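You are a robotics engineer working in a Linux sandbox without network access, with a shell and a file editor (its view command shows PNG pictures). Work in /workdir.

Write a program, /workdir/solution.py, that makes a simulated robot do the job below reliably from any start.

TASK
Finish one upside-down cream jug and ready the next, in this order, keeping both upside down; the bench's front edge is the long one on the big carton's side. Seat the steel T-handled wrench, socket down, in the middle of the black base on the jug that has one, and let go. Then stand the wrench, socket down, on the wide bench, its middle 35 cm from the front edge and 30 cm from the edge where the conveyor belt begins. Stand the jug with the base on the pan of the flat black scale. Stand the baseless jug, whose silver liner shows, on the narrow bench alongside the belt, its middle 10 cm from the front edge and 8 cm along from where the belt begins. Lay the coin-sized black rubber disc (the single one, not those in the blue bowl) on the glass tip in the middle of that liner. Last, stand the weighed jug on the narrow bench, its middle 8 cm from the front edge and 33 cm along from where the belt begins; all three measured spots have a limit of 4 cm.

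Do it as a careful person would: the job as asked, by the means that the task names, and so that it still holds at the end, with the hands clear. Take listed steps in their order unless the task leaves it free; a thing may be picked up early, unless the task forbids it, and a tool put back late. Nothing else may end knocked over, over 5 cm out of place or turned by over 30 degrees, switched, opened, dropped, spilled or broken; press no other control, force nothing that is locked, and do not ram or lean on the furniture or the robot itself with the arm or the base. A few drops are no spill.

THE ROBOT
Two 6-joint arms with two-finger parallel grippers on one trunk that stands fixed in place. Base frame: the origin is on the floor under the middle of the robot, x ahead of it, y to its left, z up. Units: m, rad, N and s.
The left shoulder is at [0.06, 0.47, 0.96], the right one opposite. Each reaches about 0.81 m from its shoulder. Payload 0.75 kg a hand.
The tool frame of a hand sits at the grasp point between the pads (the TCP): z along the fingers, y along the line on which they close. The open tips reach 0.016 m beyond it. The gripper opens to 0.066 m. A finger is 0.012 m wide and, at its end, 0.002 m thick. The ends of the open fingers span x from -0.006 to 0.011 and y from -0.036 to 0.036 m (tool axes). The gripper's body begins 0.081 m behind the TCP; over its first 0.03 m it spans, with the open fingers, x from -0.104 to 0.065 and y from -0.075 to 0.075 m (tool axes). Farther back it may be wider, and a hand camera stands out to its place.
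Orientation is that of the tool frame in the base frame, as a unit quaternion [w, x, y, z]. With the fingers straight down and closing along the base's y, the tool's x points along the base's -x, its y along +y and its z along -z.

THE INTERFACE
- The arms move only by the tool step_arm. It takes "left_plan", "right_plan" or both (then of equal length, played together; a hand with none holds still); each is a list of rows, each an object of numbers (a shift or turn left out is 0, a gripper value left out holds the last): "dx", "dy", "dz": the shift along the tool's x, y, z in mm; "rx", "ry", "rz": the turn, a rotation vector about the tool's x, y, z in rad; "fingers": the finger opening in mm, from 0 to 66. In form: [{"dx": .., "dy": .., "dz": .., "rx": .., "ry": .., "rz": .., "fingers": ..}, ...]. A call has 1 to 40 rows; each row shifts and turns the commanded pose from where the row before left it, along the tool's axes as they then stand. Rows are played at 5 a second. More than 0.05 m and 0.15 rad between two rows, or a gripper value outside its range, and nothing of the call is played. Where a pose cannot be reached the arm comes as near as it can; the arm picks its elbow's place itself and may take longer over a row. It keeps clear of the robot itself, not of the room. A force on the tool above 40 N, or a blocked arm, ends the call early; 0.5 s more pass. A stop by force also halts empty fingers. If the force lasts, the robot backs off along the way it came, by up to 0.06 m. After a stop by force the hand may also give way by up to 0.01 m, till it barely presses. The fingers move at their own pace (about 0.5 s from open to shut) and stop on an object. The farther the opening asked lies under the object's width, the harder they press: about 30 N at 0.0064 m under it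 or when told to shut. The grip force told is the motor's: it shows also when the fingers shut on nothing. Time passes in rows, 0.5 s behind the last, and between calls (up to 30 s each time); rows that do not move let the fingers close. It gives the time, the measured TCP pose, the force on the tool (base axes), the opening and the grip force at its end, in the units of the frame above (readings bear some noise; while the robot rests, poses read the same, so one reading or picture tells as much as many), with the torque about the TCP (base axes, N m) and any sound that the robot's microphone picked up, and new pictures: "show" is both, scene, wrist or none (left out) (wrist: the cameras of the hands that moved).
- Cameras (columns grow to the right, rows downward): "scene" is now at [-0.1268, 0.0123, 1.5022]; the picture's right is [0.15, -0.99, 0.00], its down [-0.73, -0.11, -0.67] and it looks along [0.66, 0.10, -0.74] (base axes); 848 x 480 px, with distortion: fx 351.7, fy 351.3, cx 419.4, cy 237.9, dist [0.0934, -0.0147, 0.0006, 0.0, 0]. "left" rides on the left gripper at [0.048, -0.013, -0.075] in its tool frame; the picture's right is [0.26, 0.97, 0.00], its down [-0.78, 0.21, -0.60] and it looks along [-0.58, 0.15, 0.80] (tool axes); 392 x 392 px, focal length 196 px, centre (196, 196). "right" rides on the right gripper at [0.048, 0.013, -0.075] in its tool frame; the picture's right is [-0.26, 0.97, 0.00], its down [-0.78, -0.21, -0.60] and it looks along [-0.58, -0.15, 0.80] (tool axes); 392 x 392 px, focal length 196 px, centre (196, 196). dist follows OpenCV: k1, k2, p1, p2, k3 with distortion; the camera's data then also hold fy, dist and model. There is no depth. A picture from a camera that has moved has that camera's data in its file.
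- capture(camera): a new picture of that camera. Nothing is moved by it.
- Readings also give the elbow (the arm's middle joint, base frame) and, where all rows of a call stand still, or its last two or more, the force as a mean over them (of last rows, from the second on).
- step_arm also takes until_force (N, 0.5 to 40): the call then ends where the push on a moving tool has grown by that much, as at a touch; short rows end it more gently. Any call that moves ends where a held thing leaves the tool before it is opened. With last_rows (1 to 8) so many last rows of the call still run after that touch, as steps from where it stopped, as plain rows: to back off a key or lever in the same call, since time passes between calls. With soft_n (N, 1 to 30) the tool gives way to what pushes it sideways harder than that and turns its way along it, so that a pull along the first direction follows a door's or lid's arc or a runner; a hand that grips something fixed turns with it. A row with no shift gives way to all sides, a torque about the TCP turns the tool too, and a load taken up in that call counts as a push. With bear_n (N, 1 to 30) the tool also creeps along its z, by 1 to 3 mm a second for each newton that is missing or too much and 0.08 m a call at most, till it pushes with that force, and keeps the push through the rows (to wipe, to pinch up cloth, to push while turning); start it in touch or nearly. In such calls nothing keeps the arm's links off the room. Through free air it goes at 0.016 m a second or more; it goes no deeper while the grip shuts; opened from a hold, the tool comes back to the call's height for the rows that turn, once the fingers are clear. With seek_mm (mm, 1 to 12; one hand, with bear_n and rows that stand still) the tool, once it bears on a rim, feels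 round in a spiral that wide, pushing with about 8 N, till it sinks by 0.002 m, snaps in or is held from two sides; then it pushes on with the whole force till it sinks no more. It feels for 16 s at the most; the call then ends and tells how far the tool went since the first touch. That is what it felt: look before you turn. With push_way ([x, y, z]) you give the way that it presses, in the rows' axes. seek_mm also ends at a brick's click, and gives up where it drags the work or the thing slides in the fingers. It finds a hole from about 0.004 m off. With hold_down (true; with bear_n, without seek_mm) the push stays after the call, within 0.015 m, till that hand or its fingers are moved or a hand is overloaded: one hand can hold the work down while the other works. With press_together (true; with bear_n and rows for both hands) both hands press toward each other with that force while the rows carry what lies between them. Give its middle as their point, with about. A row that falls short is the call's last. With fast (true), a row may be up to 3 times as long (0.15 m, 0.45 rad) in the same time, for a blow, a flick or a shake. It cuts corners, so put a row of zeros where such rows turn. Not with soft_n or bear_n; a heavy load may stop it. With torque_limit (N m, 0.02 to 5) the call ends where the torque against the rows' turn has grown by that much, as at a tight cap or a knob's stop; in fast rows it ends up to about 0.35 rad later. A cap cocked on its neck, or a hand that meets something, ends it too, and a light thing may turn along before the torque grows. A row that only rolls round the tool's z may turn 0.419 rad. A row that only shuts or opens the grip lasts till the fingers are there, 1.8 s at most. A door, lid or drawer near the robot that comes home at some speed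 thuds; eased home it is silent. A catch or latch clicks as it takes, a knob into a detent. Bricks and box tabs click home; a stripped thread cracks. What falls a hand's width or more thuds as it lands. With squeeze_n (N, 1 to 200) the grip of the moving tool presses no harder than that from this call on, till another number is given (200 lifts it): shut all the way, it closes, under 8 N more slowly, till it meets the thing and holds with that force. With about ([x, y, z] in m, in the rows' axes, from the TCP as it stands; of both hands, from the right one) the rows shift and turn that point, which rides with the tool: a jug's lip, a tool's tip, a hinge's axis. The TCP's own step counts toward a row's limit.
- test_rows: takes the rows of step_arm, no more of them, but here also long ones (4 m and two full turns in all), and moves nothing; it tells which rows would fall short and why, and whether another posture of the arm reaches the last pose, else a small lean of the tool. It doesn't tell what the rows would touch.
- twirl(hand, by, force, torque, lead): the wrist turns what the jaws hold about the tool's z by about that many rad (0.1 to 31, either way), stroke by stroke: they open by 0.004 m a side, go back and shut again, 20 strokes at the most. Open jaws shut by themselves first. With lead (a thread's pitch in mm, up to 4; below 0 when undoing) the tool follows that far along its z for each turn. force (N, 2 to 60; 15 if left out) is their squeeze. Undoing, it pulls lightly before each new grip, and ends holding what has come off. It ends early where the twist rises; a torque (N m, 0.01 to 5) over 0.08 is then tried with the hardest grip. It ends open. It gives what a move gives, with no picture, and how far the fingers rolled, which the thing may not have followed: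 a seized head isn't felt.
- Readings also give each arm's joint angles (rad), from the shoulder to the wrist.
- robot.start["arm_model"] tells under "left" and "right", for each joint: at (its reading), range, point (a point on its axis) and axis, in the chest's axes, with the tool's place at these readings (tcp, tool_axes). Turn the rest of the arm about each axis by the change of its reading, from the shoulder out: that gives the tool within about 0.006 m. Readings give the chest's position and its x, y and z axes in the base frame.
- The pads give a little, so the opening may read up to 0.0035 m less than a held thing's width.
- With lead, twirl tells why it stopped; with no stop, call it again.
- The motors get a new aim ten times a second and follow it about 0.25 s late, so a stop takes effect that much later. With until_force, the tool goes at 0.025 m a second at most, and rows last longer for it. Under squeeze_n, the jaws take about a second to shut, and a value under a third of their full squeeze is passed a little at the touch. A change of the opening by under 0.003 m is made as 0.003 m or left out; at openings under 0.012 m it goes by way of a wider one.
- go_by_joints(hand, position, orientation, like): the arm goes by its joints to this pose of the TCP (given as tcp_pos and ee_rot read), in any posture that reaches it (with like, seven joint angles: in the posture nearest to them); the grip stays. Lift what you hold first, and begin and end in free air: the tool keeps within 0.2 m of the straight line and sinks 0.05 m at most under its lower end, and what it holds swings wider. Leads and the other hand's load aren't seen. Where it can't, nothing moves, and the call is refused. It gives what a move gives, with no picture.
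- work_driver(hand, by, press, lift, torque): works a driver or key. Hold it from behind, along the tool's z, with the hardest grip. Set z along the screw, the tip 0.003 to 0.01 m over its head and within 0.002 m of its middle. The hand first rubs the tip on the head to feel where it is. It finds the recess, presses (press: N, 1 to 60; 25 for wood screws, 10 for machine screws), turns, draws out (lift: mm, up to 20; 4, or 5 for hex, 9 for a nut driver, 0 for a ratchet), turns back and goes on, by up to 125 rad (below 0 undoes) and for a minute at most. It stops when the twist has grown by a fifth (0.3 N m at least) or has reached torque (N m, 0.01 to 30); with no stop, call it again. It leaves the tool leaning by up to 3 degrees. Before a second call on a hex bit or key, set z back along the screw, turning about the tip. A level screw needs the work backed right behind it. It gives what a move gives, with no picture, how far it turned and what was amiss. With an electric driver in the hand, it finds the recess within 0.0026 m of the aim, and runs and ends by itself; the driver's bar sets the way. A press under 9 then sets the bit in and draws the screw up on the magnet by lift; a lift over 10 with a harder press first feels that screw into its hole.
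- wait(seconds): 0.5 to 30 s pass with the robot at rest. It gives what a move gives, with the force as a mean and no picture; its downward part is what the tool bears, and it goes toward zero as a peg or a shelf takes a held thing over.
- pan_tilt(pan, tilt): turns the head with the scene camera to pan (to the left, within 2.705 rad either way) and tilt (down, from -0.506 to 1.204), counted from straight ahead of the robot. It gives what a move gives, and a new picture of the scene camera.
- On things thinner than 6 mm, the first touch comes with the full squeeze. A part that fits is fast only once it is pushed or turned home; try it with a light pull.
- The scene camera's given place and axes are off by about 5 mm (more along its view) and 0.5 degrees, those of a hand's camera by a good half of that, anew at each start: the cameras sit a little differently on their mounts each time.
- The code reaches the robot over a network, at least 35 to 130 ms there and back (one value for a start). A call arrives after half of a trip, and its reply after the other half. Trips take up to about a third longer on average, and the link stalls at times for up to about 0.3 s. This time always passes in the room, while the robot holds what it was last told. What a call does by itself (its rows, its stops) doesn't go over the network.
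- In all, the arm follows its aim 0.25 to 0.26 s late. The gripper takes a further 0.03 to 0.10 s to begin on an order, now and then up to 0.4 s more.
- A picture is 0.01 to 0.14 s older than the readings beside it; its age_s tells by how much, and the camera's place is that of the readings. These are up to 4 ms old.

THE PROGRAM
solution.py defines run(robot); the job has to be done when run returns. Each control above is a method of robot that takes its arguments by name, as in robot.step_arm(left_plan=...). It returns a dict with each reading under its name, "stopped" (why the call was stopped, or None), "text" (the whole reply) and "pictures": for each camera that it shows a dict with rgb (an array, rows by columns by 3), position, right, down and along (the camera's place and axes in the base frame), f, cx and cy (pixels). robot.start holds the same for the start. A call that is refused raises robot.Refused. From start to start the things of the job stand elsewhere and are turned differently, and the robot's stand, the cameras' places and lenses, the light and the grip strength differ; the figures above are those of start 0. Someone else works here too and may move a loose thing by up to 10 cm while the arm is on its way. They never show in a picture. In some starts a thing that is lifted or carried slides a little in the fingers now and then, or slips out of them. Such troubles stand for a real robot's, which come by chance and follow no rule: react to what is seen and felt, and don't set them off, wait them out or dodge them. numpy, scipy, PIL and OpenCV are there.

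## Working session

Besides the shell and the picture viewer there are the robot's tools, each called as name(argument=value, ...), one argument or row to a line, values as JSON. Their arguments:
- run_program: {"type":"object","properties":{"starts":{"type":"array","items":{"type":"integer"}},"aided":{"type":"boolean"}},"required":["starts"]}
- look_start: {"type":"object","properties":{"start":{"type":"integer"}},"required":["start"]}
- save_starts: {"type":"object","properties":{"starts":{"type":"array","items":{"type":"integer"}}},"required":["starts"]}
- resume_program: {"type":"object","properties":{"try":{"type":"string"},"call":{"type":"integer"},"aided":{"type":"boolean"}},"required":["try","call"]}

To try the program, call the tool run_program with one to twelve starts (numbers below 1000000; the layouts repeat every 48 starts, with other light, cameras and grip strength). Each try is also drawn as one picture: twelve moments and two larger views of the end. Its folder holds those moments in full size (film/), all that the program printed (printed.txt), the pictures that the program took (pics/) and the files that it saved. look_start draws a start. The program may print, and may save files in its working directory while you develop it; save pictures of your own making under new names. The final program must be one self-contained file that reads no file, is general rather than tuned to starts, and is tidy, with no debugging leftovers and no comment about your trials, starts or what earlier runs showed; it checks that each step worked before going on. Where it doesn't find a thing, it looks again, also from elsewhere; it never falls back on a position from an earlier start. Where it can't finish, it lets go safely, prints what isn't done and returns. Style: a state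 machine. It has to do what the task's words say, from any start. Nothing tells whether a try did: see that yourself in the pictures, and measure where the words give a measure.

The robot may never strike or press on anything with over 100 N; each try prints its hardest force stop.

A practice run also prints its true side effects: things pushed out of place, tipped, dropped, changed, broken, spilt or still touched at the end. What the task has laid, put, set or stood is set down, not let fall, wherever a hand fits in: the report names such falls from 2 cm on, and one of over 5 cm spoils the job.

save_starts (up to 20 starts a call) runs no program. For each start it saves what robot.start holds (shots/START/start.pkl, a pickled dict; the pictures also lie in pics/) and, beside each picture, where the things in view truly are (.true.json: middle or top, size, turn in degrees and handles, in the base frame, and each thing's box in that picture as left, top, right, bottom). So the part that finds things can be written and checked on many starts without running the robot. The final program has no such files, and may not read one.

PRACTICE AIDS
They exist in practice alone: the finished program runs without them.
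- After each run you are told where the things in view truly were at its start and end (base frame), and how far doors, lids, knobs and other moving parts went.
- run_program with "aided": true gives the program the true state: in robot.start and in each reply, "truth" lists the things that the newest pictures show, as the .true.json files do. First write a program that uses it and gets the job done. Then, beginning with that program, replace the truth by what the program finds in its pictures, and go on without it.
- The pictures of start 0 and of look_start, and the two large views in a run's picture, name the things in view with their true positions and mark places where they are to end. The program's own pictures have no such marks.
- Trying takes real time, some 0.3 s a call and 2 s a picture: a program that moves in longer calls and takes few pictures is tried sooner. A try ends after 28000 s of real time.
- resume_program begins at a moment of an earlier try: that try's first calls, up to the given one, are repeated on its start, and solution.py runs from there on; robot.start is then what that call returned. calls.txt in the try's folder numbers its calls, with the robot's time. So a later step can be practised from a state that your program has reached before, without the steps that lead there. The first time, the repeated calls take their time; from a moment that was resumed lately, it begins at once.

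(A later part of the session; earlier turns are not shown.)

```bash
cd /workdir && ls -la . dev runs && cat dev/base.py dev/arm.py
```

```text
.:
total 40
drwxr-xr-x  8 agent agent 4096 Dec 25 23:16 .
drwxr-xr-x 22 root  root  4096 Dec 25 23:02 ..
drwxr-xr-x  3 agent agent 4096 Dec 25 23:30 dev
drwxr-xr-x  2 agent agent 4096 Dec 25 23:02 pics
drwxr-xr-x 11 agent agent 4096 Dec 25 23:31 runs
drwxr-xr-x 32 agent agent 4096 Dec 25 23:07 shots
-rw-r--r--  1 agent agent 2108 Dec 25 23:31 solution.py
drwxr-xr-x  3 agent agent 4096 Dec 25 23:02 start0
-rw-r--r--  1 agent agent 1307 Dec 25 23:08 tab.py
drwxr-xr-x  2 agent agent 4096 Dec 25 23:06 view

dev:
total 104
drwxr-xr-x 3 agent agent 4096 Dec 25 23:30 .
drwxr-xr-x 8 agent agent 4096 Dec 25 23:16 ..
drwxr-xr-x 2 agent agent 4096 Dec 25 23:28 __pycache__
-rw-r--r-- 1 agent agent 5577 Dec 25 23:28 arm.py
-rw-r--r-- 1 agent agent 2908 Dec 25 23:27 base.py
-rw-r--r-- 1 agent agent 2301 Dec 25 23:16 cal1.py
-rw-r--r-- 1 agent agent 5050 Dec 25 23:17 cal2.py
-rw-r--r-- 1 agent agent  272 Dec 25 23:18 dims.npy
-rw-r--r-- 1 agent agent 1815 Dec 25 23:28 ex.py
-rw-r--r-- 1 agent agent 1700 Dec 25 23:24 fing.py
-rw-r--r-- 1 agent agent 4100 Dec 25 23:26 fing2.py
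-rw-r--r-- 1 agent agent  999 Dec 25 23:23 fr.py
-rw-r--r-- 1 agent agent 1126 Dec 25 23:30 gshape.py
-rw-r--r-- 1 agent agent  722 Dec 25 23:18 hyst.py
-rw-r--r-- 1 agent agent  945 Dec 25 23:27 kp.py
-rw-r--r-- 1 agent agent  728 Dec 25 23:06 mont.py
-rw-r--r-- 1 agent agent 1951 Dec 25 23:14 mv.py
-rw-r--r-- 1 agent agent 1633 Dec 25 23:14 rec.py
-rw-r--r-- 1 agent agent 1251 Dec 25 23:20 rect.py
-rw-r--r-- 1 agent agent  920 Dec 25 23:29 show.py
-rw-r--r-- 1 agent agent 5342 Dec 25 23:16 vis.py
-rw-r--r-- 1 agent agent 1093 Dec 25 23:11 viz.py

runs:
total 44
drwxr-xr-x 11 agent agent 4096 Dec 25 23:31 .
drwxr-xr-x  8 agent agent 4096 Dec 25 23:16 ..
drwxr-xr-x  3 agent agent 4096 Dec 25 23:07 003_start1
drwxr-xr-x  4 agent agent 4096 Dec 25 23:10 004_start0
drwxr-xr-x  4 agent agent 4096 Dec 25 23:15 005_start4
drwxr-xr-x  4 agent agent 4096 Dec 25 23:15 005_start7
drwxr-xr-x  4 agent agent 4096 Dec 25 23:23 006_start1
drwxr-xr-x  4 agent agent 4096 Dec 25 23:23 006_start2
drwxr-xr-x  4 agent agent 4096 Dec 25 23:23 006_start5
drwxr-xr-x  4 agent agent 4096 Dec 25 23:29 007_start4
drwxr-xr-x  4 agent agent 4096 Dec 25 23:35 008_start4
import numpy as np
import cv2
from scipy.spatial.transform import Rotation

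UP = np.array([0.0, 0.0, 1.0])
SHOULDER = {"left": np.array([0.06, 0.47, 0.96]), "right": np.array([0.06, -0.47, 0.96])}
UPPER_ARM, UPPER_BEND, FOREARM, HAND = 0.30585, 0.196, 0.3, 0.1997
LIMITS = np.array([[-3.054, 3.054], [-1.815, 1.221], [0.035, 3.106], [-3.054, 3.054], [-1.832, 2.199], [-3.054, 3.054]])
MIRROR = {"left": np.array([-1, 1, 1, -1, 1, -1.0]), "right": np.ones(6)}


def unit(v):
    v = np.asarray(v, float)
    return v / np.linalg.norm(v, axis=-1, keepdims=True)


def wrap(a, period=2 * np.pi):
    return (a + period / 2) % period - period / 2


def turn(vec):
    return cv2.Rodrigues(np.asarray(vec, float))[0]


def turn_of(R):
    return Rotation.from_matrix(R).as_rotvec()


def rot_y(a):
    return turn([0, a, 0])


def rot_z(a):
    return turn([0, 0, a])


def heading(a):
    return np.array([np.cos(a), np.sin(a), 0.0])


def from_quat(q):
    return Rotation.from_quat([q[1], q[2], q[3], q[0]]).as_matrix()


def tool_axes(yaw, lean=0.0):
    """Fingers down, leaning forward toward the heading yaw, closing across it; the camera is behind."""
    return rot_z(yaw) @ rot_y(np.pi - lean)


def forward(hand, q):
    a, s, e, r1, p, r2 = q * MIRROR[hand]
    Ra = rot_z(a)
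    elbow = SHOULDER[hand] + UPPER_ARM * (Ra @ rot_y(s + UPPER_BEND))[:, 2]
    Rf = Ra @ rot_y(s + e)
    wrist = elbow + FOREARM * Rf[:, 2]
    R = Rf @ rot_z(r1) @ rot_y(p) @ rot_z(r2)
    return wrist + HAND * R[:, 2], R, elbow, wrist


def inverse(hand, p, R, near=None):
    """Elbow-up joint angles for a tool pose, or None beyond reach; near picks the wrist's posture."""
    w = p - HAND * R[:, 2] - SHOULDER[hand]
    d = np.linalg.norm(w)
    if not 0.12 < d < UPPER_ARM + FOREARM - 0.002:
        return None
    a, slope = np.arctan2(w[1], w[0]), np.arctan2(np.hypot(w[0], w[1]), w[2])
    s = slope - np.arccos((UPPER_ARM**2 + d * d - FOREARM**2) / (2 * UPPER_ARM * d)) - UPPER_BEND
    f = slope + np.arccos((FOREARM**2 + d * d - UPPER_ARM**2) / (2 * FOREARM * d))
    M = (rot_z(a) @ rot_y(f)).T @ R
    r1, bend, r2 = np.arctan2(M[1, 2], M[0, 2]), np.arccos(np.clip(M[2, 2], -1, 1)), np.arctan2(M[2, 1], -M[2, 0])
    ways = [np.array([a, s, f - s, r1, bend, r2]) * MIRROR[hand],
            np.array([a, s, f - s, wrap(r1 + np.pi), -bend, wrap(r2 + np.pi)]) * MIRROR[hand]]
    if near is None:
        return min(ways, key=lambda q: abs(q[3]))
    for q in ways:
        q[[3, 5]] = near[[3, 5]] + wrap(q[[3, 5]] - near[[3, 5]])
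    return min(ways, key=lambda q: np.abs(q - near)[3:].sum())


def joint_margin(q):
    return -1.0 if q is None else min((q - LIMITS[:, 0]).min(), (LIMITS[:, 1] - q).min())


def jacobian(hand, q):
    p, R = forward(hand, q)[:2]
    moved = [forward(hand, q + 1e-5 * e) for e in np.eye(6)]
    return np.array([np.r_[m[0] - p, turn_of(m[1] @ R.T)] for m in moved]).T * 1e5
from base import *


class Trouble(Exception):
    """A step did not work; the state machine looks again and retries."""


class Link:
    """The robot and its latest readings."""

    def __init__(self, robot):
        self.robot = robot
        self.now = dict(robot.start)

    def call(self, name, **arguments):
        reply = getattr(self.robot, name)(**arguments)
        self.now.update(reply)
        return reply


class Arm:
    """Moves one arm so that the read pose, not only the commanded one, follows a path.

    Each joint trails its command by a dead band of friction. The middle of the band is learnt from
    the readings, and the command leads the joint by half the band in the direction of travel."""

    def __init__(self, link, hand):
        self.link, self.hand = link, hand
        self.aim = self.pose()
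        self.middle = np.zeros(6)

    def read(self, name):
        return self.link.now[f"{self.hand}_{name}"]

    def pose(self):
        return np.array(self.read("tcp_pos"), float), from_quat(self.read("ee_rot"))

    def joints(self):
        return np.delete(np.array(self.read("joint angles"), float), 2)

    def width(self):
        return self.read("gripper_width")

    def lag(self):
        q = self.joints()
        commanded = inverse(self.hand, *self.aim, q)
        return self.middle.copy() if commanded is None else q - commanded

    def band(self, q):
        p, _, _, wrist = forward(self.hand, q)
        reach = np.hypot(*((p + wrist) / 2 - SHOULDER[self.hand])[:2])
        return np.array([0.003, 0.005 + 0.028 * reach, 0.008, 0.005, 0.005, 0.002])

    def send(self, poses, fingers=None, rest=0, **options):
        rows = []
        for p, R in poses:
            shift, spin = self.aim[1].T @ (p - self.aim[0]), turn_of(self.aim[1].T @ R)
            parts = int(max(np.linalg.norm(shift) / 0.045, np.linalg.norm(spin) / 0.14)) + 1
            for k in range(parts):
                step = turn(spin * k / parts).T @ shift * 1000 / parts
                rows.append(dict(zip(("dx", "dy", "dz", "rx", "ry", "rz"), np.r_[step, spin / parts].tolist())))
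            self.aim = (p, R)
        rows += [{"dx": 0.0} for _ in range(rest)]
        if fingers is not None:
            rows[0]["fingers"] = float(np.clip(fingers * 1000, 0, 66))
        for first in range(0, len(rows), 40):
            reply = self.link.call("step_arm", **{self.hand + "_plan": rows[first:first + 40]}, **options)
            if reply["stopped"]:
                self.aim, self.middle = self.pose(), np.zeros(6)
                raise Trouble(f"{self.hand} arm stopped: {reply['stopped']}")

    def follow(self, path, lead=1.0, **options):
        """Plays a list of joint angles, one a row."""
        before, lag = self.joints(), self.lag()
        q, way, poses = before, np.zeros(6), []
        for goal in path:
            moving = np.abs(goal - q) > 0.0015
            way = np.where(moving, np.sign(goal - q), way)
            q = np.where(moving, goal, q)
            lag = np.where(way == 0, lag, self.middle - way * self.band(goal) * lead)
            poses.append(forward(self.hand, goal - lag)[:2])
        self.send(poses, **options)
        after, lag, band = self.joints(), self.lag(), self.band(path[-1])
        slid = (after - before) * way > 0.004
        self.middle = np.where(slid, lag + way * band, np.clip(self.middle, lag - band, lag + band))

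    def plan(self, poses, speed=0.2, spin=0.8, start=None):
        """Joint angles along straight lines through the poses, eased in and out; None if out of reach."""
        q = self.joints() if start is None else start
        poses = [forward(self.hand, q)[:2]] + list(poses)
        legs = [(a[0], a[1], b[0] - a[0], turn_of(a[1].T @ b[1])) for a, b in zip(poses, poses[1:])]
        ends = np.cumsum([max(np.linalg.norm(d) / speed, np.linalg.norm(w) / spin, 1e-3) for _, _, d, w in legs])
        t = np.linspace(0, 1, int(ends[-1] * 7.5) + 3)[1:]
        path = []
        for s in np.interp(t * t * (3 - 2 * t) * ends[-1], np.r_[0, ends], np.arange(len(legs) + 1)):
            k = min(int(s), len(legs) - 1)
            p, R, d, w = legs[k]
            q = inverse(self.hand, p + d * (s - k), R @ turn(w * (s - k)), q)
            if joint_margin(q) < 0.01:
                return None
            path.append(q)
        return path

    def move(self, *poses, speed=0.2, spin=0.8, lead=1.0, **options):
        path = self.plan(poses, speed, spin)
        if path is None:
            raise Trouble(f"{self.hand} arm cannot reach {np.round(poses[-1][0], 3)}")
        self.follow(path, lead, **options)

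    def swing(self, q, pace=0.6, **options):
        """Goes by the joints, at about pace rad/s."""
        start = self.joints()
        t = np.linspace(0, 1, int(np.max(np.abs(q - start) * [1.5, 1.5, 1.2, 0.7, 0.8, 0.7]) / pace * 7.5) + 3)[1:]
        self.follow([start + (q - start) * s for s in t * t * (3 - 2 * t)], **options)

    def settle(self, p, R, within=0.0012, tries=6, speed=0.04):
        """Corrects until the read pose is there; tells whether it is."""
        for k in range(tries + 1):
            now = self.pose()
            if np.linalg.norm(now[0] - p) < within and np.linalg.norm(turn_of(now[1].T @ R)) < 10 * within:
                return True
            if k < tries:
                self.move((p, R), speed=speed, spin=8 * speed, lead=1.0 if k < 3 else 0.8)
        return False

    def grip(self, opening, force=200, rest=5):
        self.send([], fingers=opening, rest=rest, squeeze_n=force)
        return self.width()
```

```bash
cd /workdir && cat dev/vis.py dev/rec.py dev/ex.py dev/show.py solution.py
```

```text
from base import *


class View:
    """A picture with its camera; the camera's pose may be corrected by a fit."""

    def __init__(self, picture):
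        self.rgb = np.ascontiguousarray(picture["rgb"][..., :3])
        self.p = np.array(picture["position"], float)
        u, _, vt = np.linalg.svd(np.array([picture["right"], picture["down"], picture["along"]], float).T)
        self.R = u @ vt
        self.f = np.array([picture["f"], picture.get("fy", picture["f"])], float)
        self.c = np.array([picture["cx"], picture["cy"]], float) - 0.5
        self.dist = np.array(picture.get("dist", np.zeros(5)), float)
        self.size = np.array(self.rgb.shape[1::-1])
        self.free = np.ones(self.rgb.shape[:2], np.uint8)
        self.log = np.log(cv2.GaussianBlur(self.rgb.astype(np.float32), (0, 0), 0.7) + 12)

    def project(self, points, pose=None):
        p, R = pose or (self.p, self.R)
        q = (np.asarray(points, float) - p) @ R
        z = np.maximum(q[..., 2], 1e-3)
        x, y = q[..., 0] / z, q[..., 1] / z
        k1, k2, p1, p2, k3 = self.dist
        r2 = np.minimum(x * x + y * y, 3.0)
        g = 1 + r2 * (k1 + r2 * (k2 + r2 * k3))
        x, y = x * g + 2 * p1 * x * y + p2 * (r2 + 2 * x * x), y * g + p1 * (r2 + 2 * y * y) + 2 * p2 * x * y
        return np.stack([x, y], -1) * self.f + self.c

    def rays(self, uv):
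        K = np.array([[self.f[0], 0, self.c[0]], [0, self.f[1], self.c[1]], [0, 0, 1]])
        uv = np.asarray(uv, float)
        xy = cv2.undistortPoints(uv.reshape(-1, 1, 2), K, self.dist).reshape(uv.shape)
        return np.concatenate([xy, np.ones_like(xy[..., :1])], -1) @ self.R.T

    def on_plane(self, uv, z):
        d = self.rays(uv)
        return self.p + d * ((z - self.p[2]) / np.minimum(d[..., 2:], -1e-6))

    def sample(self, image, uv, border=0):
        flat = np.clip(uv, -1e4, 1e4).astype(np.float32).reshape(-1, 2)
        count = len(flat)
        flat = np.pad(flat, ((0, -count % 512), (0, 0))).reshape(-1, 512, 2)
        out = cv2.remap(image, flat, None, cv2.INTER_LINEAR, borderMode=cv2.BORDER_CONSTANT, borderValue=border)
        return out.reshape((-1,) + image.shape[2:])[:count].reshape(uv.shape[:-1] + image.shape[2:])

    def sees(self, uv):
        inside = np.all((uv > 2) & (uv < self.size - 3), -1)
        return inside & (self.sample(self.free, uv) > 0)


def find_edges(view, image, uv, normal, sign, reach):
    """Offset along each normal of the strongest step of the given sign (0: either), and its strength."""
    steps = np.arange(-reach - 1, reach + 1.01, 0.5)
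    at = uv[:, None] + normal[:, None] * steps[None, :, None]
    values = view.sample(image, at)
    slope = values[:, 2:] - values[:, :-2]
    sign = np.broadcast_to(sign, len(uv))[:, None]
    slope = np.where(sign == 0, np.abs(slope), slope * sign)
    seen = view.sees(at)
    slope = slope * (seen[:, 2:] & seen[:, :-2])
    offsets = steps[1:-1]
    peak = np.zeros_like(slope)
    peak[:, 1:-1] = slope[:, 1:-1] * ((slope[:, 1:-1] >= slope[:, 2:]) & (slope[:, 1:-1] > slope[:, :-2]))
    best = np.argmax(np.sqrt(np.maximum(peak, 0)) * (1 - 0.5 * (offsets / (reach + 0.5))**2), 1).clip(1, len(offsets) - 2)
    a, b, c = (slope[np.arange(len(uv)), best + k] for k in (-1, 0, 1))
    shift = np.clip(0.5 * (a - c) / np.minimum(a - 2 * b + c, -1e-6), -1, 1)
    return offsets[best] + 0.5 * shift, np.maximum(peak[np.arange(len(uv)), best], 0)


def fit_edges(view, image, outline, x, spread, reaches=(6, 4, 2.5, 1.5), weak=0.04, prior=None):
    """Fits parameters x so that outline(x) -> (pixels, pixels a little outside, signs) lies on edges of the image.

    Returns x, the share of visible outline points that sit on an edge, and their number."""
    x = np.array(x, float)
    prior = x.copy() if prior is None else np.array(prior, float)
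    spread = np.array(spread, float)
    for reach in reaches:
        uv, outside, sign = outline(x)
        normal = unit(outside - uv + 1e-9)
        seen = view.sees(uv)
        offset, strength = find_edges(view, image, uv, normal, sign, reach)
        trust = np.clip(strength / weak - 0.5, 0, 1) * seen
        found = uv + normal * offset[:, None]
        for _ in range(3):
            uv = outline(x)[0]
            miss = ((found - uv) * normal).sum(1)
            J = np.stack([((outline(x + 1e-3 * s * e)[0] - uv) * normal).sum(1) * 1e3
                          for s, e in zip(spread, np.eye(len(x)))], 1)
            w = trust / (1 + (miss / max(0.5, reach / 4))**2) / 0.7**2
            x = x + spread * np.linalg.solve(J.T @ (J * w[:, None]) + np.eye(len(x)), J.T @ (w * miss) - (x - prior) / spread)
    miss = ((found - outline(x)[0]) * normal).sum(1)
    on_edge = (trust > 0.5) & (np.abs(miss) < 0.9)
    fit_edges.last = dict(miss=miss, trust=trust, found=found, seen=seen)
    return x, on_edge.sum() / max(seen.sum(), 1), int(on_edge.sum())


def ring(radius, z, count, sign):
    """Outline points of a level circle round the origin: rows of point, outward direction, sign."""
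    a = np.linspace(0, 2 * np.pi, count, endpoint=False)
    out = np.c_[np.cos(a), np.sin(a), np.zeros(count)]
    return np.c_[radius * out + z * UP, out, np.full(count, sign)]


def line(a, b, outward, count, sign):
    return np.c_[np.linspace(a, b, count), np.tile(outward, (count, 1)), np.full(count, sign)]
import pickle, cv2, numpy as np, time, copy
def pack(r):
    r=dict(r); r.pop('text',None) if len(r.get('text',''))>3000 else None
    P={}
    for k,c in r.get('pictures',{}).items():
        c=dict(c); c['rgb']=cv2.imencode('.png',c['rgb'],[cv2.IMWRITE_PNG_COMPRESSION,1])[1]; P[k]=c
    r['pictures']=P
    return r
def unpack(r):
    for c in r.get('pictures',{}).values():
        if c['rgb'].ndim<3: c['rgb']=cv2.imdecode(c['rgb'],cv2.IMREAD_COLOR)
    return r
class Rec:
    def __init__(s,robot):
        s.robot=robot; s.start=robot.start; s.Refused=robot.Refused; s.f=open('log.pkl','wb'); s.n=0
        s.last=robot.start; s.truth=robot.start.get('truth')
        pickle.dump(('start',{},pack(robot.start)),s.f)
    def __getattr__(s,name):
        def call(**kw):
            r=getattr(s.robot,name)(**kw); s.n+=1; s.last=r
            if 'truth' in r: s.truth=r['truth']
            pickle.dump((name,kw,pack(r)),s.f); s.f.flush()
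            return r
        return call
    def note(s,tag,**kw):
        pickle.dump(('note',dict(tag=tag,**kw),{}),s.f); s.f.flush()
def load(path,notes=False):
    import os
    if os.path.isdir(path): path+='/log.pkl'
    out=[]
    with open(path,'rb') as f:
        while True:
            try: n,k,r=pickle.load(f)
            except EOFError: break
            if n=='note' and not notes: continue
            out.append((n,k,unpack(r)))
    return out
def thing(truth,name,near=None):
    T=[t for t in truth if t['name']==name]
    if near is not None: T.sort(key=lambda t:np.linalg.norm(np.array(t.get('centre',t.get('top')))[:len(near)]-near))
    return T[0] if T else None
# helpers for experiments
import sys
from arm import *; from rec import *; from vis import *
np.set_printoptions(linewidth=200,suppress=True,precision=4)
class Ex:
    def __init__(s,robot):
        sys.stdout=open('out.txt','w',buffering=1)
        s.r=Rec(robot); s.link=Link(s.r); s.L=Arm(s.link,'left'); s.R=Arm(s.link,'right')
    def cap(s,c): return s.link.call('capture',camera=c)
    def say(s,a,tag=''):
        p,R=a.pose(); print(s.r.n,tag,a.hand[0],p,'F',a.read('wrist_force'),'T',a.read('ft_torque'),'w',a.width(),a.read('grip_force'),'lag',np.round(a.lag()*1000))
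    def th(s,name,near=None): return thing(s.r.truth,name,None if near is None else np.array(near))
    def tell(s,*names):
        for n in names:
            t=s.th(n,[.45,-.15,.96]); print('    ',n,t and (t['centre'],t['yaw'],t['tilt'],t['foot_top_z']))
    def park(s):
        s.L.move((np.array([.28,.47,1.15]),tool_axes(0))); s.R.move((np.array([.28,-.55,1.15]),tool_axes(0)))
        s.link.call('pan_tilt',pan=0,tilt=0.8)
    def fingers(s):
        for a,y in ((s.L,.33),(s.R,-.3)):
            a.move((np.array([.4,y,1.1]),tool_axes(0.2*(y<0),0.1)),rest=2)
            for w in (.066,.045,.025):
                a.grip(w); s.cap(a.hand)
            a.grip(.066)
        s.L.move((np.array([.28,.47,1.15]),tool_axes(0)))
    def truepose(s,a):
        """position error at the TCP and rotation error, from the known scene"""
        import cal2; from cal1 import fmask
        a.send([],rest=2); r=s.cap(a.hand); v=View(r['pictures'][a.hand]); fmask(v,a.hand)
        T=cal2.truthT(s.r.start['truth']); x,sh,_,_=cal2.fit(v,T,np.load('/workdir/dev/dims.npy'))
        p,R=a.pose(); dR=turn(x[3:]); dp=v.p+x[:3]+dR@(p-v.p)-p
        print('true-read',np.round(dp*1000,1),np.round(np.degrees(x[3:]),1),round(sh,2)); return dp,dR
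import sys,glob,os; sys.path.insert(0,'dev')
from rec import *; from mont import mont
# usage: show.py run cols scale n1 n2 ...   (call numbers; suffix s/l/r picks camera)
run=sys.argv[1]
if run=='last': run=max(glob.glob('runs/*/'),key=os.path.getmtime)
elif not run.startswith('runs'): run=glob.glob('runs/'+run+'*')[0]
L=load(run); cols=int(sys.argv[2]); sc=float(sys.argv[3]); ims=[];lab=[]
if len(sys.argv)==4: print([f"{i}{c[0]}" for i,(n,k,r) in enumerate(L) for c in r.get('pictures',{})]); sys.exit()
for a in sys.argv[4:]:
    i=int(a.rstrip('slr'))
    for c,p in L[i][2]['pictures'].items():
        if a[-1].isdigit() or a[-1]==c[0]:
            im=np.uint8(255*(p['rgb'][...,::-1]/255.)**.75)
            if c=='scene': im=cv2.resize(im[100:380,270:620],(490,392),interpolation=cv2.INTER_CUBIC)[:,49:441]
            ims.append(im); lab.append(f'{i}{c[0]}')
mont(ims,cols,'view/a.png',scale=sc,labels=lab)
import sys; sys.path.insert(0,'/workdir/dev')
from ex import *
def run(robot):
    e=Ex(robot); e.park(); e.fingers(); a=e.R
    c=np.array(e.th('jug base',[.4,-.12,.96])['centre']); c[2]=.974
    w=np.array(e.th('socket wrench')['centre']); w[2]=.786
    R0=tool_axes(np.radians(44),.35)
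    a.move((w+[0,0,.27],R0)); dp,dR=e.truepose(a)
    a.move((w+[0,0,.12],R0),rest=2);e.cap('right')
    R=dR.T@R0; g=w-dp
    a.move((g+[0,0,.05],R),rest=2);e.cap('right')
    a.grip(.032); e.say(a,a.settle(g+[0,0,.03],R)); e.cap('right')
    a.move((g+[0,0,.003],R),speed=.03); e.say(a,a.settle(g+[0,0,.003],R)); e.cap('right')
    a.grip(0); e.cap('right'); e.say(a); e.tell('socket wrench')
    a.move((g+[0,0,.05],R),speed=.05); e.cap('right'); e.say(a); e.tell('socket wrench')
    a.move((g+[0,0,.30],R),speed=.1); e.cap('right'); e.say(a); e.tell('socket wrench')
    def wp():
        e.cap('right'); t=e.th('socket wrench'); H=np.array(t['handles']); d=H[1]-H[0]; m=H.mean(0); cc=np.array(t['centre'])
        up=unit(m-cc); return cc-up*.036,np.arctan2(d[1],d[0]),np.arcsin(d[2]/np.linalg.norm(d)),up,t
    def align(goal,yaw):
        for i in range(4):
            f,y,pi,up,t=wp(); p,R=a.pose(); dR=rot_z(yaw-y)@turn(heading(y+np.pi/2)*pi)
            print('   foot err',np.round((f-goal)*1000,1),'yaw',np.degrees(y-yaw).round(1),'pitch',np.degrees(pi).round(1),up,t['tilt'])
            if np.linalg.norm(f-goal)<.0012 and abs(y-yaw)<.02: break
            p=goal+dR@(p-f); R=dR@R; a.move((p,R),speed=.08); a.settle(p,R,within=.0008)
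    align(c+[0,0,.03],np.radians(33))
    for off,dy in [((0,0),0),((0,0),5),((0,0),10),((0,0),25),((.002,0),0),((0,.002),0),((.004,0),0),((0,0),0)]:
        print('TRY',off,dy)
        c=np.array(e.th('jug base',[.4,-.12,.96])['centre']); c[2]=.974
        align(c+[off[0],off[1],.004],np.radians(33+dy)); p,R=a.pose()
        for dz in (.006,.012,.02):
            a.move((p-[0,0,dz],R),speed=.015); e.say(a); e.cap('right'); e.tell('socket wrench')
        e.tell('jug base')
        if (off,dy)==((0,0),0): e.cap('scene')
        a.move((p+[0,0,.006],R),speed=.03)
```

```bash
cd /workdir && python3 dev/show.py 008 4 1 && python3 dev/show.py 008 4 1.0 25r 27r 30r 32r 34r 36r 38r 39r && cat runs/008_start4/out.txt | head -60
```

```text
['0s', '0r', '0l', '3s', '6l', '8l', '10l', '14r', '16r', '18r', '23r', '25r', '27r', '30r', '32r', '34r', '36r', '38r', '39r', '47r', '55r', '63r', '71r', '77r', '81r', '86r', '88r', '90r', '92r', '93s', '95r', '103r', '105r', '107r', '109r', '111r', '117r', '123r', '125r', '127r', '129r', '131r', '139r', '147r', '155r', '164r', '166r', '168r', '170r', '178r', '185r', '187r', '189r', '191r', '193r', '201r', '209r', '217r', '219r', '221r', '223r', '225r', '233r', '238r', '246r', '248r', '250r', '252r', '254r', '262r', '270r', '278r', '287r', '289r', '291r', '292s']
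true-read [ 5.2 -2.2  1.1] [ 1.2  0.7 -0.9] 0.42
29 True r [ 0.3834 -0.2853  0.8147] F [1.8, 1.7, 8.0] T [-0.14, 0.29, 0.11] w 0.032 0.1 lag [  3. -14.  -8.  18.   7. -16.]
31 True r [ 0.3827 -0.2868  0.7876] F [0.7, 1.2, 7.0] T [-0.07, 0.32, 0.09] w 0.032 0.1 lag [ -1. -15.  -3.  37.   3. -38.]
34  r [ 0.3828 -0.2878  0.7866] F [-2.6, -1.1, 3.9] T [0.1, -0.14, -0.09] w 0.0073 32.9 lag [ -3. -13.  -3.  37.   3. -42.]
     socket wrench ([0.387, -0.287, 0.756], -136.0, 0, [0.72, 0.792])
36  r [ 0.3818 -0.2888  0.8288] F [1.5, -1.0, -17.5] T [0.16, -0.27, -0.08] w 0.0073 32.8 lag [ -5.  32.   8.  26.   4. -26.]
     socket wrench ([0.386, -0.289, 0.798], -137.0, 1, [0.761, 0.835])
38  r [ 0.3849 -0.2897  1.0851] F [1.6, 0.4, -13.2] T [0.13, -0.32, 0.04] w 0.0073 32.9 lag [ -9.  31.   8.   9.   2. -15.]
     socket wrench ([0.389, -0.29, 1.054], -137.0, 1, [1.016, 1.093])
   foot err [  11.6 -168.    14. ] yaw 10.1 pitch 0.8 [-0.0161 -0.      0.9999] 1
   foot err [ 5.8 -8.4  0.1] yaw -0.6 pitch -0.4 [-0.049   0.0654  0.9967] 3
   foot err [-2.4  2.8 -1. ] yaw 0.5 pitch -0.4 [-0.0164  0.0328  0.9993] 3
   foot err [-2.4  1.4  1. ] yaw -0.3 pitch 0.0 [-0.0161  0.0161  0.9997] 2
TRY (0, 0) 0
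   foot err [ 0.6 -0.6 23. ] yaw -0.3 pitch 0.0 [-0.0161  0.0161  0.9997] 2
   foot err [-1.  -1.2  1. ] yaw 0.3 pitch 0.0 [0.     0.0333 0.9994] 2
   foot err [ 1.6 -0.7 -1. ] yaw -0.3 pitch 0.0 [-0.0161  0.0483  0.9987] 3
   foot err [ 0.6 -0.8  0. ] yaw -0.3 pitch -0.4 [-0.0164  0.0491  0.9987] 2
87  r [ 0.3711 -0.1151  1.0385] F [12.5, 16.7, 0.8] T [-0.21, 0.3, -0.04] w 0.0073 33.0 lag [-1. 36. -3.  8.  4. -8.]
     socket wrench ([0.378, -0.121, 1.007], -147.0, 3, [0.969, 1.045])
89  r [ 0.3701 -0.1152  1.0367] F [1.1, -1.6, 1.0] T [-0.25, 0.24, 0.0] w 0.0073 33.0 lag [-2.  0. -8.  1. 10. -1.]
     socket wrench ([0.378, -0.121, 1.005], -148.0, 3, [0.968, 1.043])
91  r [ 0.3723 -0.1125  1.0315] F [7.1, 8.6, 13.8] T [-0.21, 0.28, -0.09] w 0.0072 33.0 lag [ -1.  -5. -15.  -5.   6.   5.]
     socket wrench ([0.379, -0.118, 1.0], -147.0, 1, [0.963, 1.038])
     jug base ([0.379, -0.119, 0.96], 78.0, 1, [0.946, 0.975])
TRY (0, 0) 5
   foot err [-4.6 -1.2  0. ] yaw -5.0 pitch -0.8 [0.0161 0.0322 0.9994] 1
   foot err [ 0.6 -0.6  0. ] yaw -0.3 pitch 0.0 [-0.0161  0.0161  0.9997] 1
104  r [ 0.372  -0.1168  1.0401] F [3.8, 6.3, 1.9] T [-0.24, 0.26, -0.04] w 0.0072 33.0 lag [ 1. 12. -5.  0.  9. -3.]
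     socket wrench ([0.379, -0.122, 1.009], -142.0, 1, [0.973, 1.046])
106  r [ 0.3732 -0.1158  1.0386] F [8.9, 11.3, 9.4] T [-0.36, 0.13, -0.08] w 0.0072 33.0 lag [ -2.  12. -18.  -4.   9.  -4.]
     socket wrench ([0.379, -0.121, 1.008], -142.0, 1, [0.97, 1.046])
108  r [ 0.3729 -0.1162  1.0377] F [9.6, 11.0, 18.1] T [-0.23, 0.24, -0.02] w 0.0072 33.0 lag [ -5.  -9. -27.   0.   2.  -2.]
     socket wrench ([0.379, -0.121, 1.008], -142.0, 1, [0.97, 1.045])
     jug base ([0.378, -0.122, 0.96], 78.0, 0, [0.946, 0.974])
TRY (0, 0) 10
   foot err [-0.4 -1.  -4. ] yaw -5.0 pitch 0.0 [-0.0167  0.      0.9999] 0
   foot err [-2.6  0.   0. ] yaw 0.1 pitch 0.0 [0.0167 0.     0.9999] 0
   foot err [1.  0.6 0. ] yaw -0.5 pitch 0.0 [ 0.     -0.0167  0.9999] 0
124  r [ 0.3705 -0.1186  1.0388] F [9.3, 12.4, 0.3] T [-0.06, -0.07, 0.01] w 0.0072 33.4 lag [ 4. 27. -4. -2.  1. -5.]
     socket wrench ([0.376, -0.123, 1.009], -137.0, 1, [0.971, 1.048])
126  r [ 0.3715 -0.1176  1.0381] F [9.0, 12.2, 15.4] T [-0.28, 0.08, 0.01] w 0.0072 33.4 lag [  1.  -7. -14.  -6.  -5.  -8.]
     socket wrench ([0.377, -0.122, 1.009], -137.0, 2, [0.969, 1.048])
128  r [ 0.3707 -0.1191  1.037 ] F [8.1, 9.0, 19.7] T [0.25, -0.02, 0.02] w 0.0072 33.2 lag [ -2. -29. -22.  -0. -10.  -4.]
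     socket wrench ([0.376, -0.124, 1.009], -137.0, 1, [0.97, 1.048])
     jug base ([0.377, -0.122, 0.96], 80.0, 0, [0.946, 0.975])
TRY (0, 0) 25
   foot err [-1.  -2.6 -4. ] yaw -15.5 pitch -0.8 [0.     0.0167 0.9999] 1
   foot err [-2.6 -1.2  2. ] yaw 0.2 pitch -0.8 [0.0167 0.0333 0.9993] 1
   foot err [-2.6  2.2  0. ] yaw 0.2 pitch 0.0 [ 0.0167 -0.0333  0.9993] 1
   foot err [ 1. -3. -2.] yaw -0.2 pitch -0.4 [0. 0. 1.] 1
163  r [ 0.3685 -0.1219  1.0352] F [11.9, 13.6, 5.4] T [-0.37, 0.21, -0.01] w 0.0063 33.0 lag [-2. 24. -3.  1.  1. -4.]
     socket wrench ([0.373, -0.124, 1.01], -122.0, 0, [0.974, 1.046])
165  r [ 0.3676 -0.1196  1.0342] F [7.9, 8.6, 16.5] T [-0.16, 0.31, 0.03] w 0.0063 32.6 lag [ -1. -11. -14.   7.   6.  -6.]
     socket wrench ([0.373, -0.123, 1.009], -122.0, 2, [0.972, 1.047])
167  r [ 0.3677 -0.12    1.0288] F [2.4, 6.8, 19.4] T [-0.16, 0.34, 0.07] w 0.0053 33.1 lag [  7. -28. -17.   8.  -0.  -8.]
     socket wrench ([0.373, -0.123, 1.009], -122.0, 2, [0.972, 1.047])
     jug base ([0.368, -0.121, 0.96], 94.0, 0, [0.946, 0.974])
TRY (0.002, 0) 0
   foot err [ 4.6 -4.4 -4. ] yaw 24.3 pitch 0.4 [-0.0164 -0.0164  0.9997] 1
```

View /workdir/view/a.png

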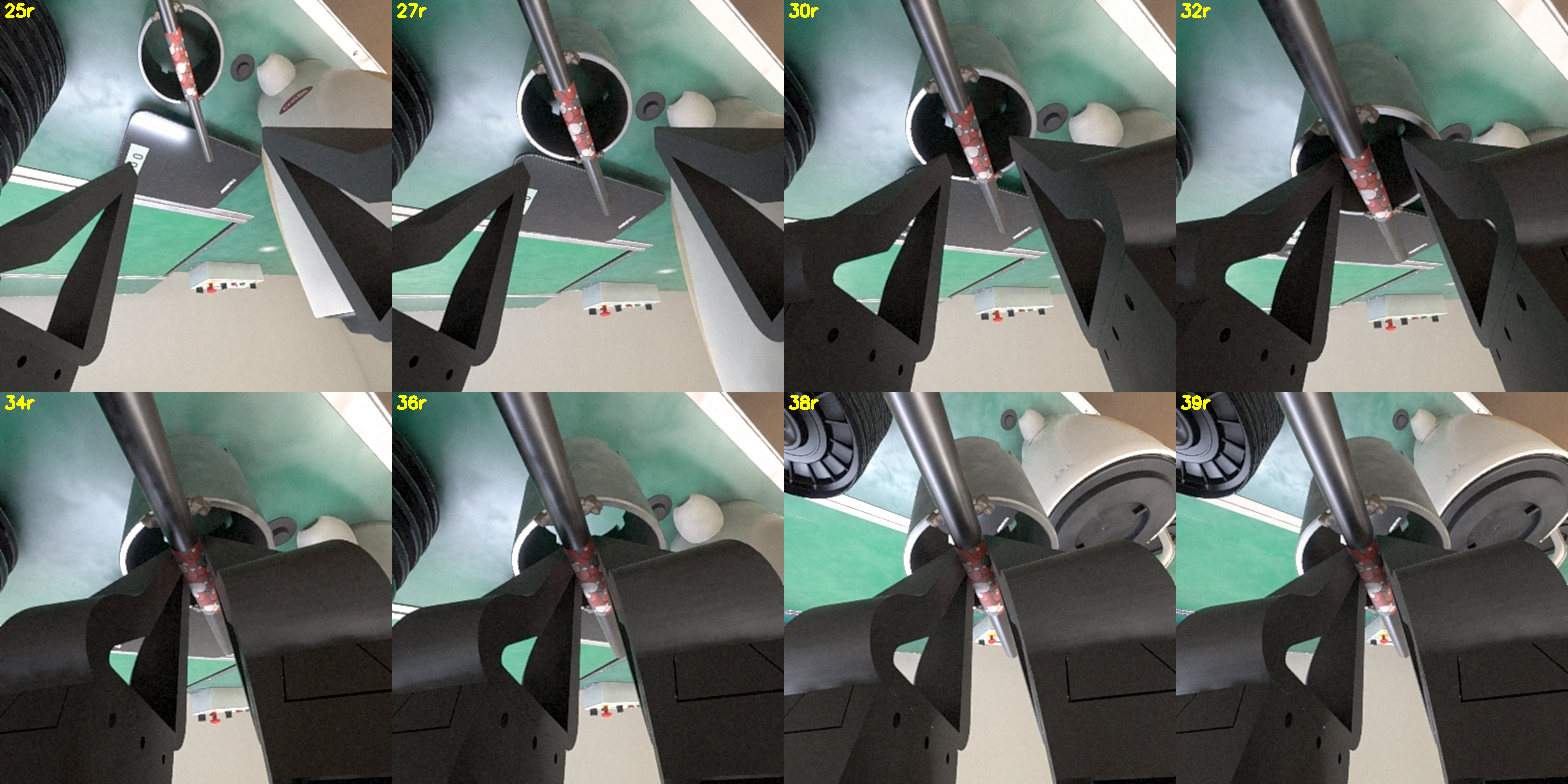

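```bash
cd /workdir && python3 dev/show.py 008 3 1.4 47r 55r 71r 86r 92r 93s
```

```text
(no output)
```

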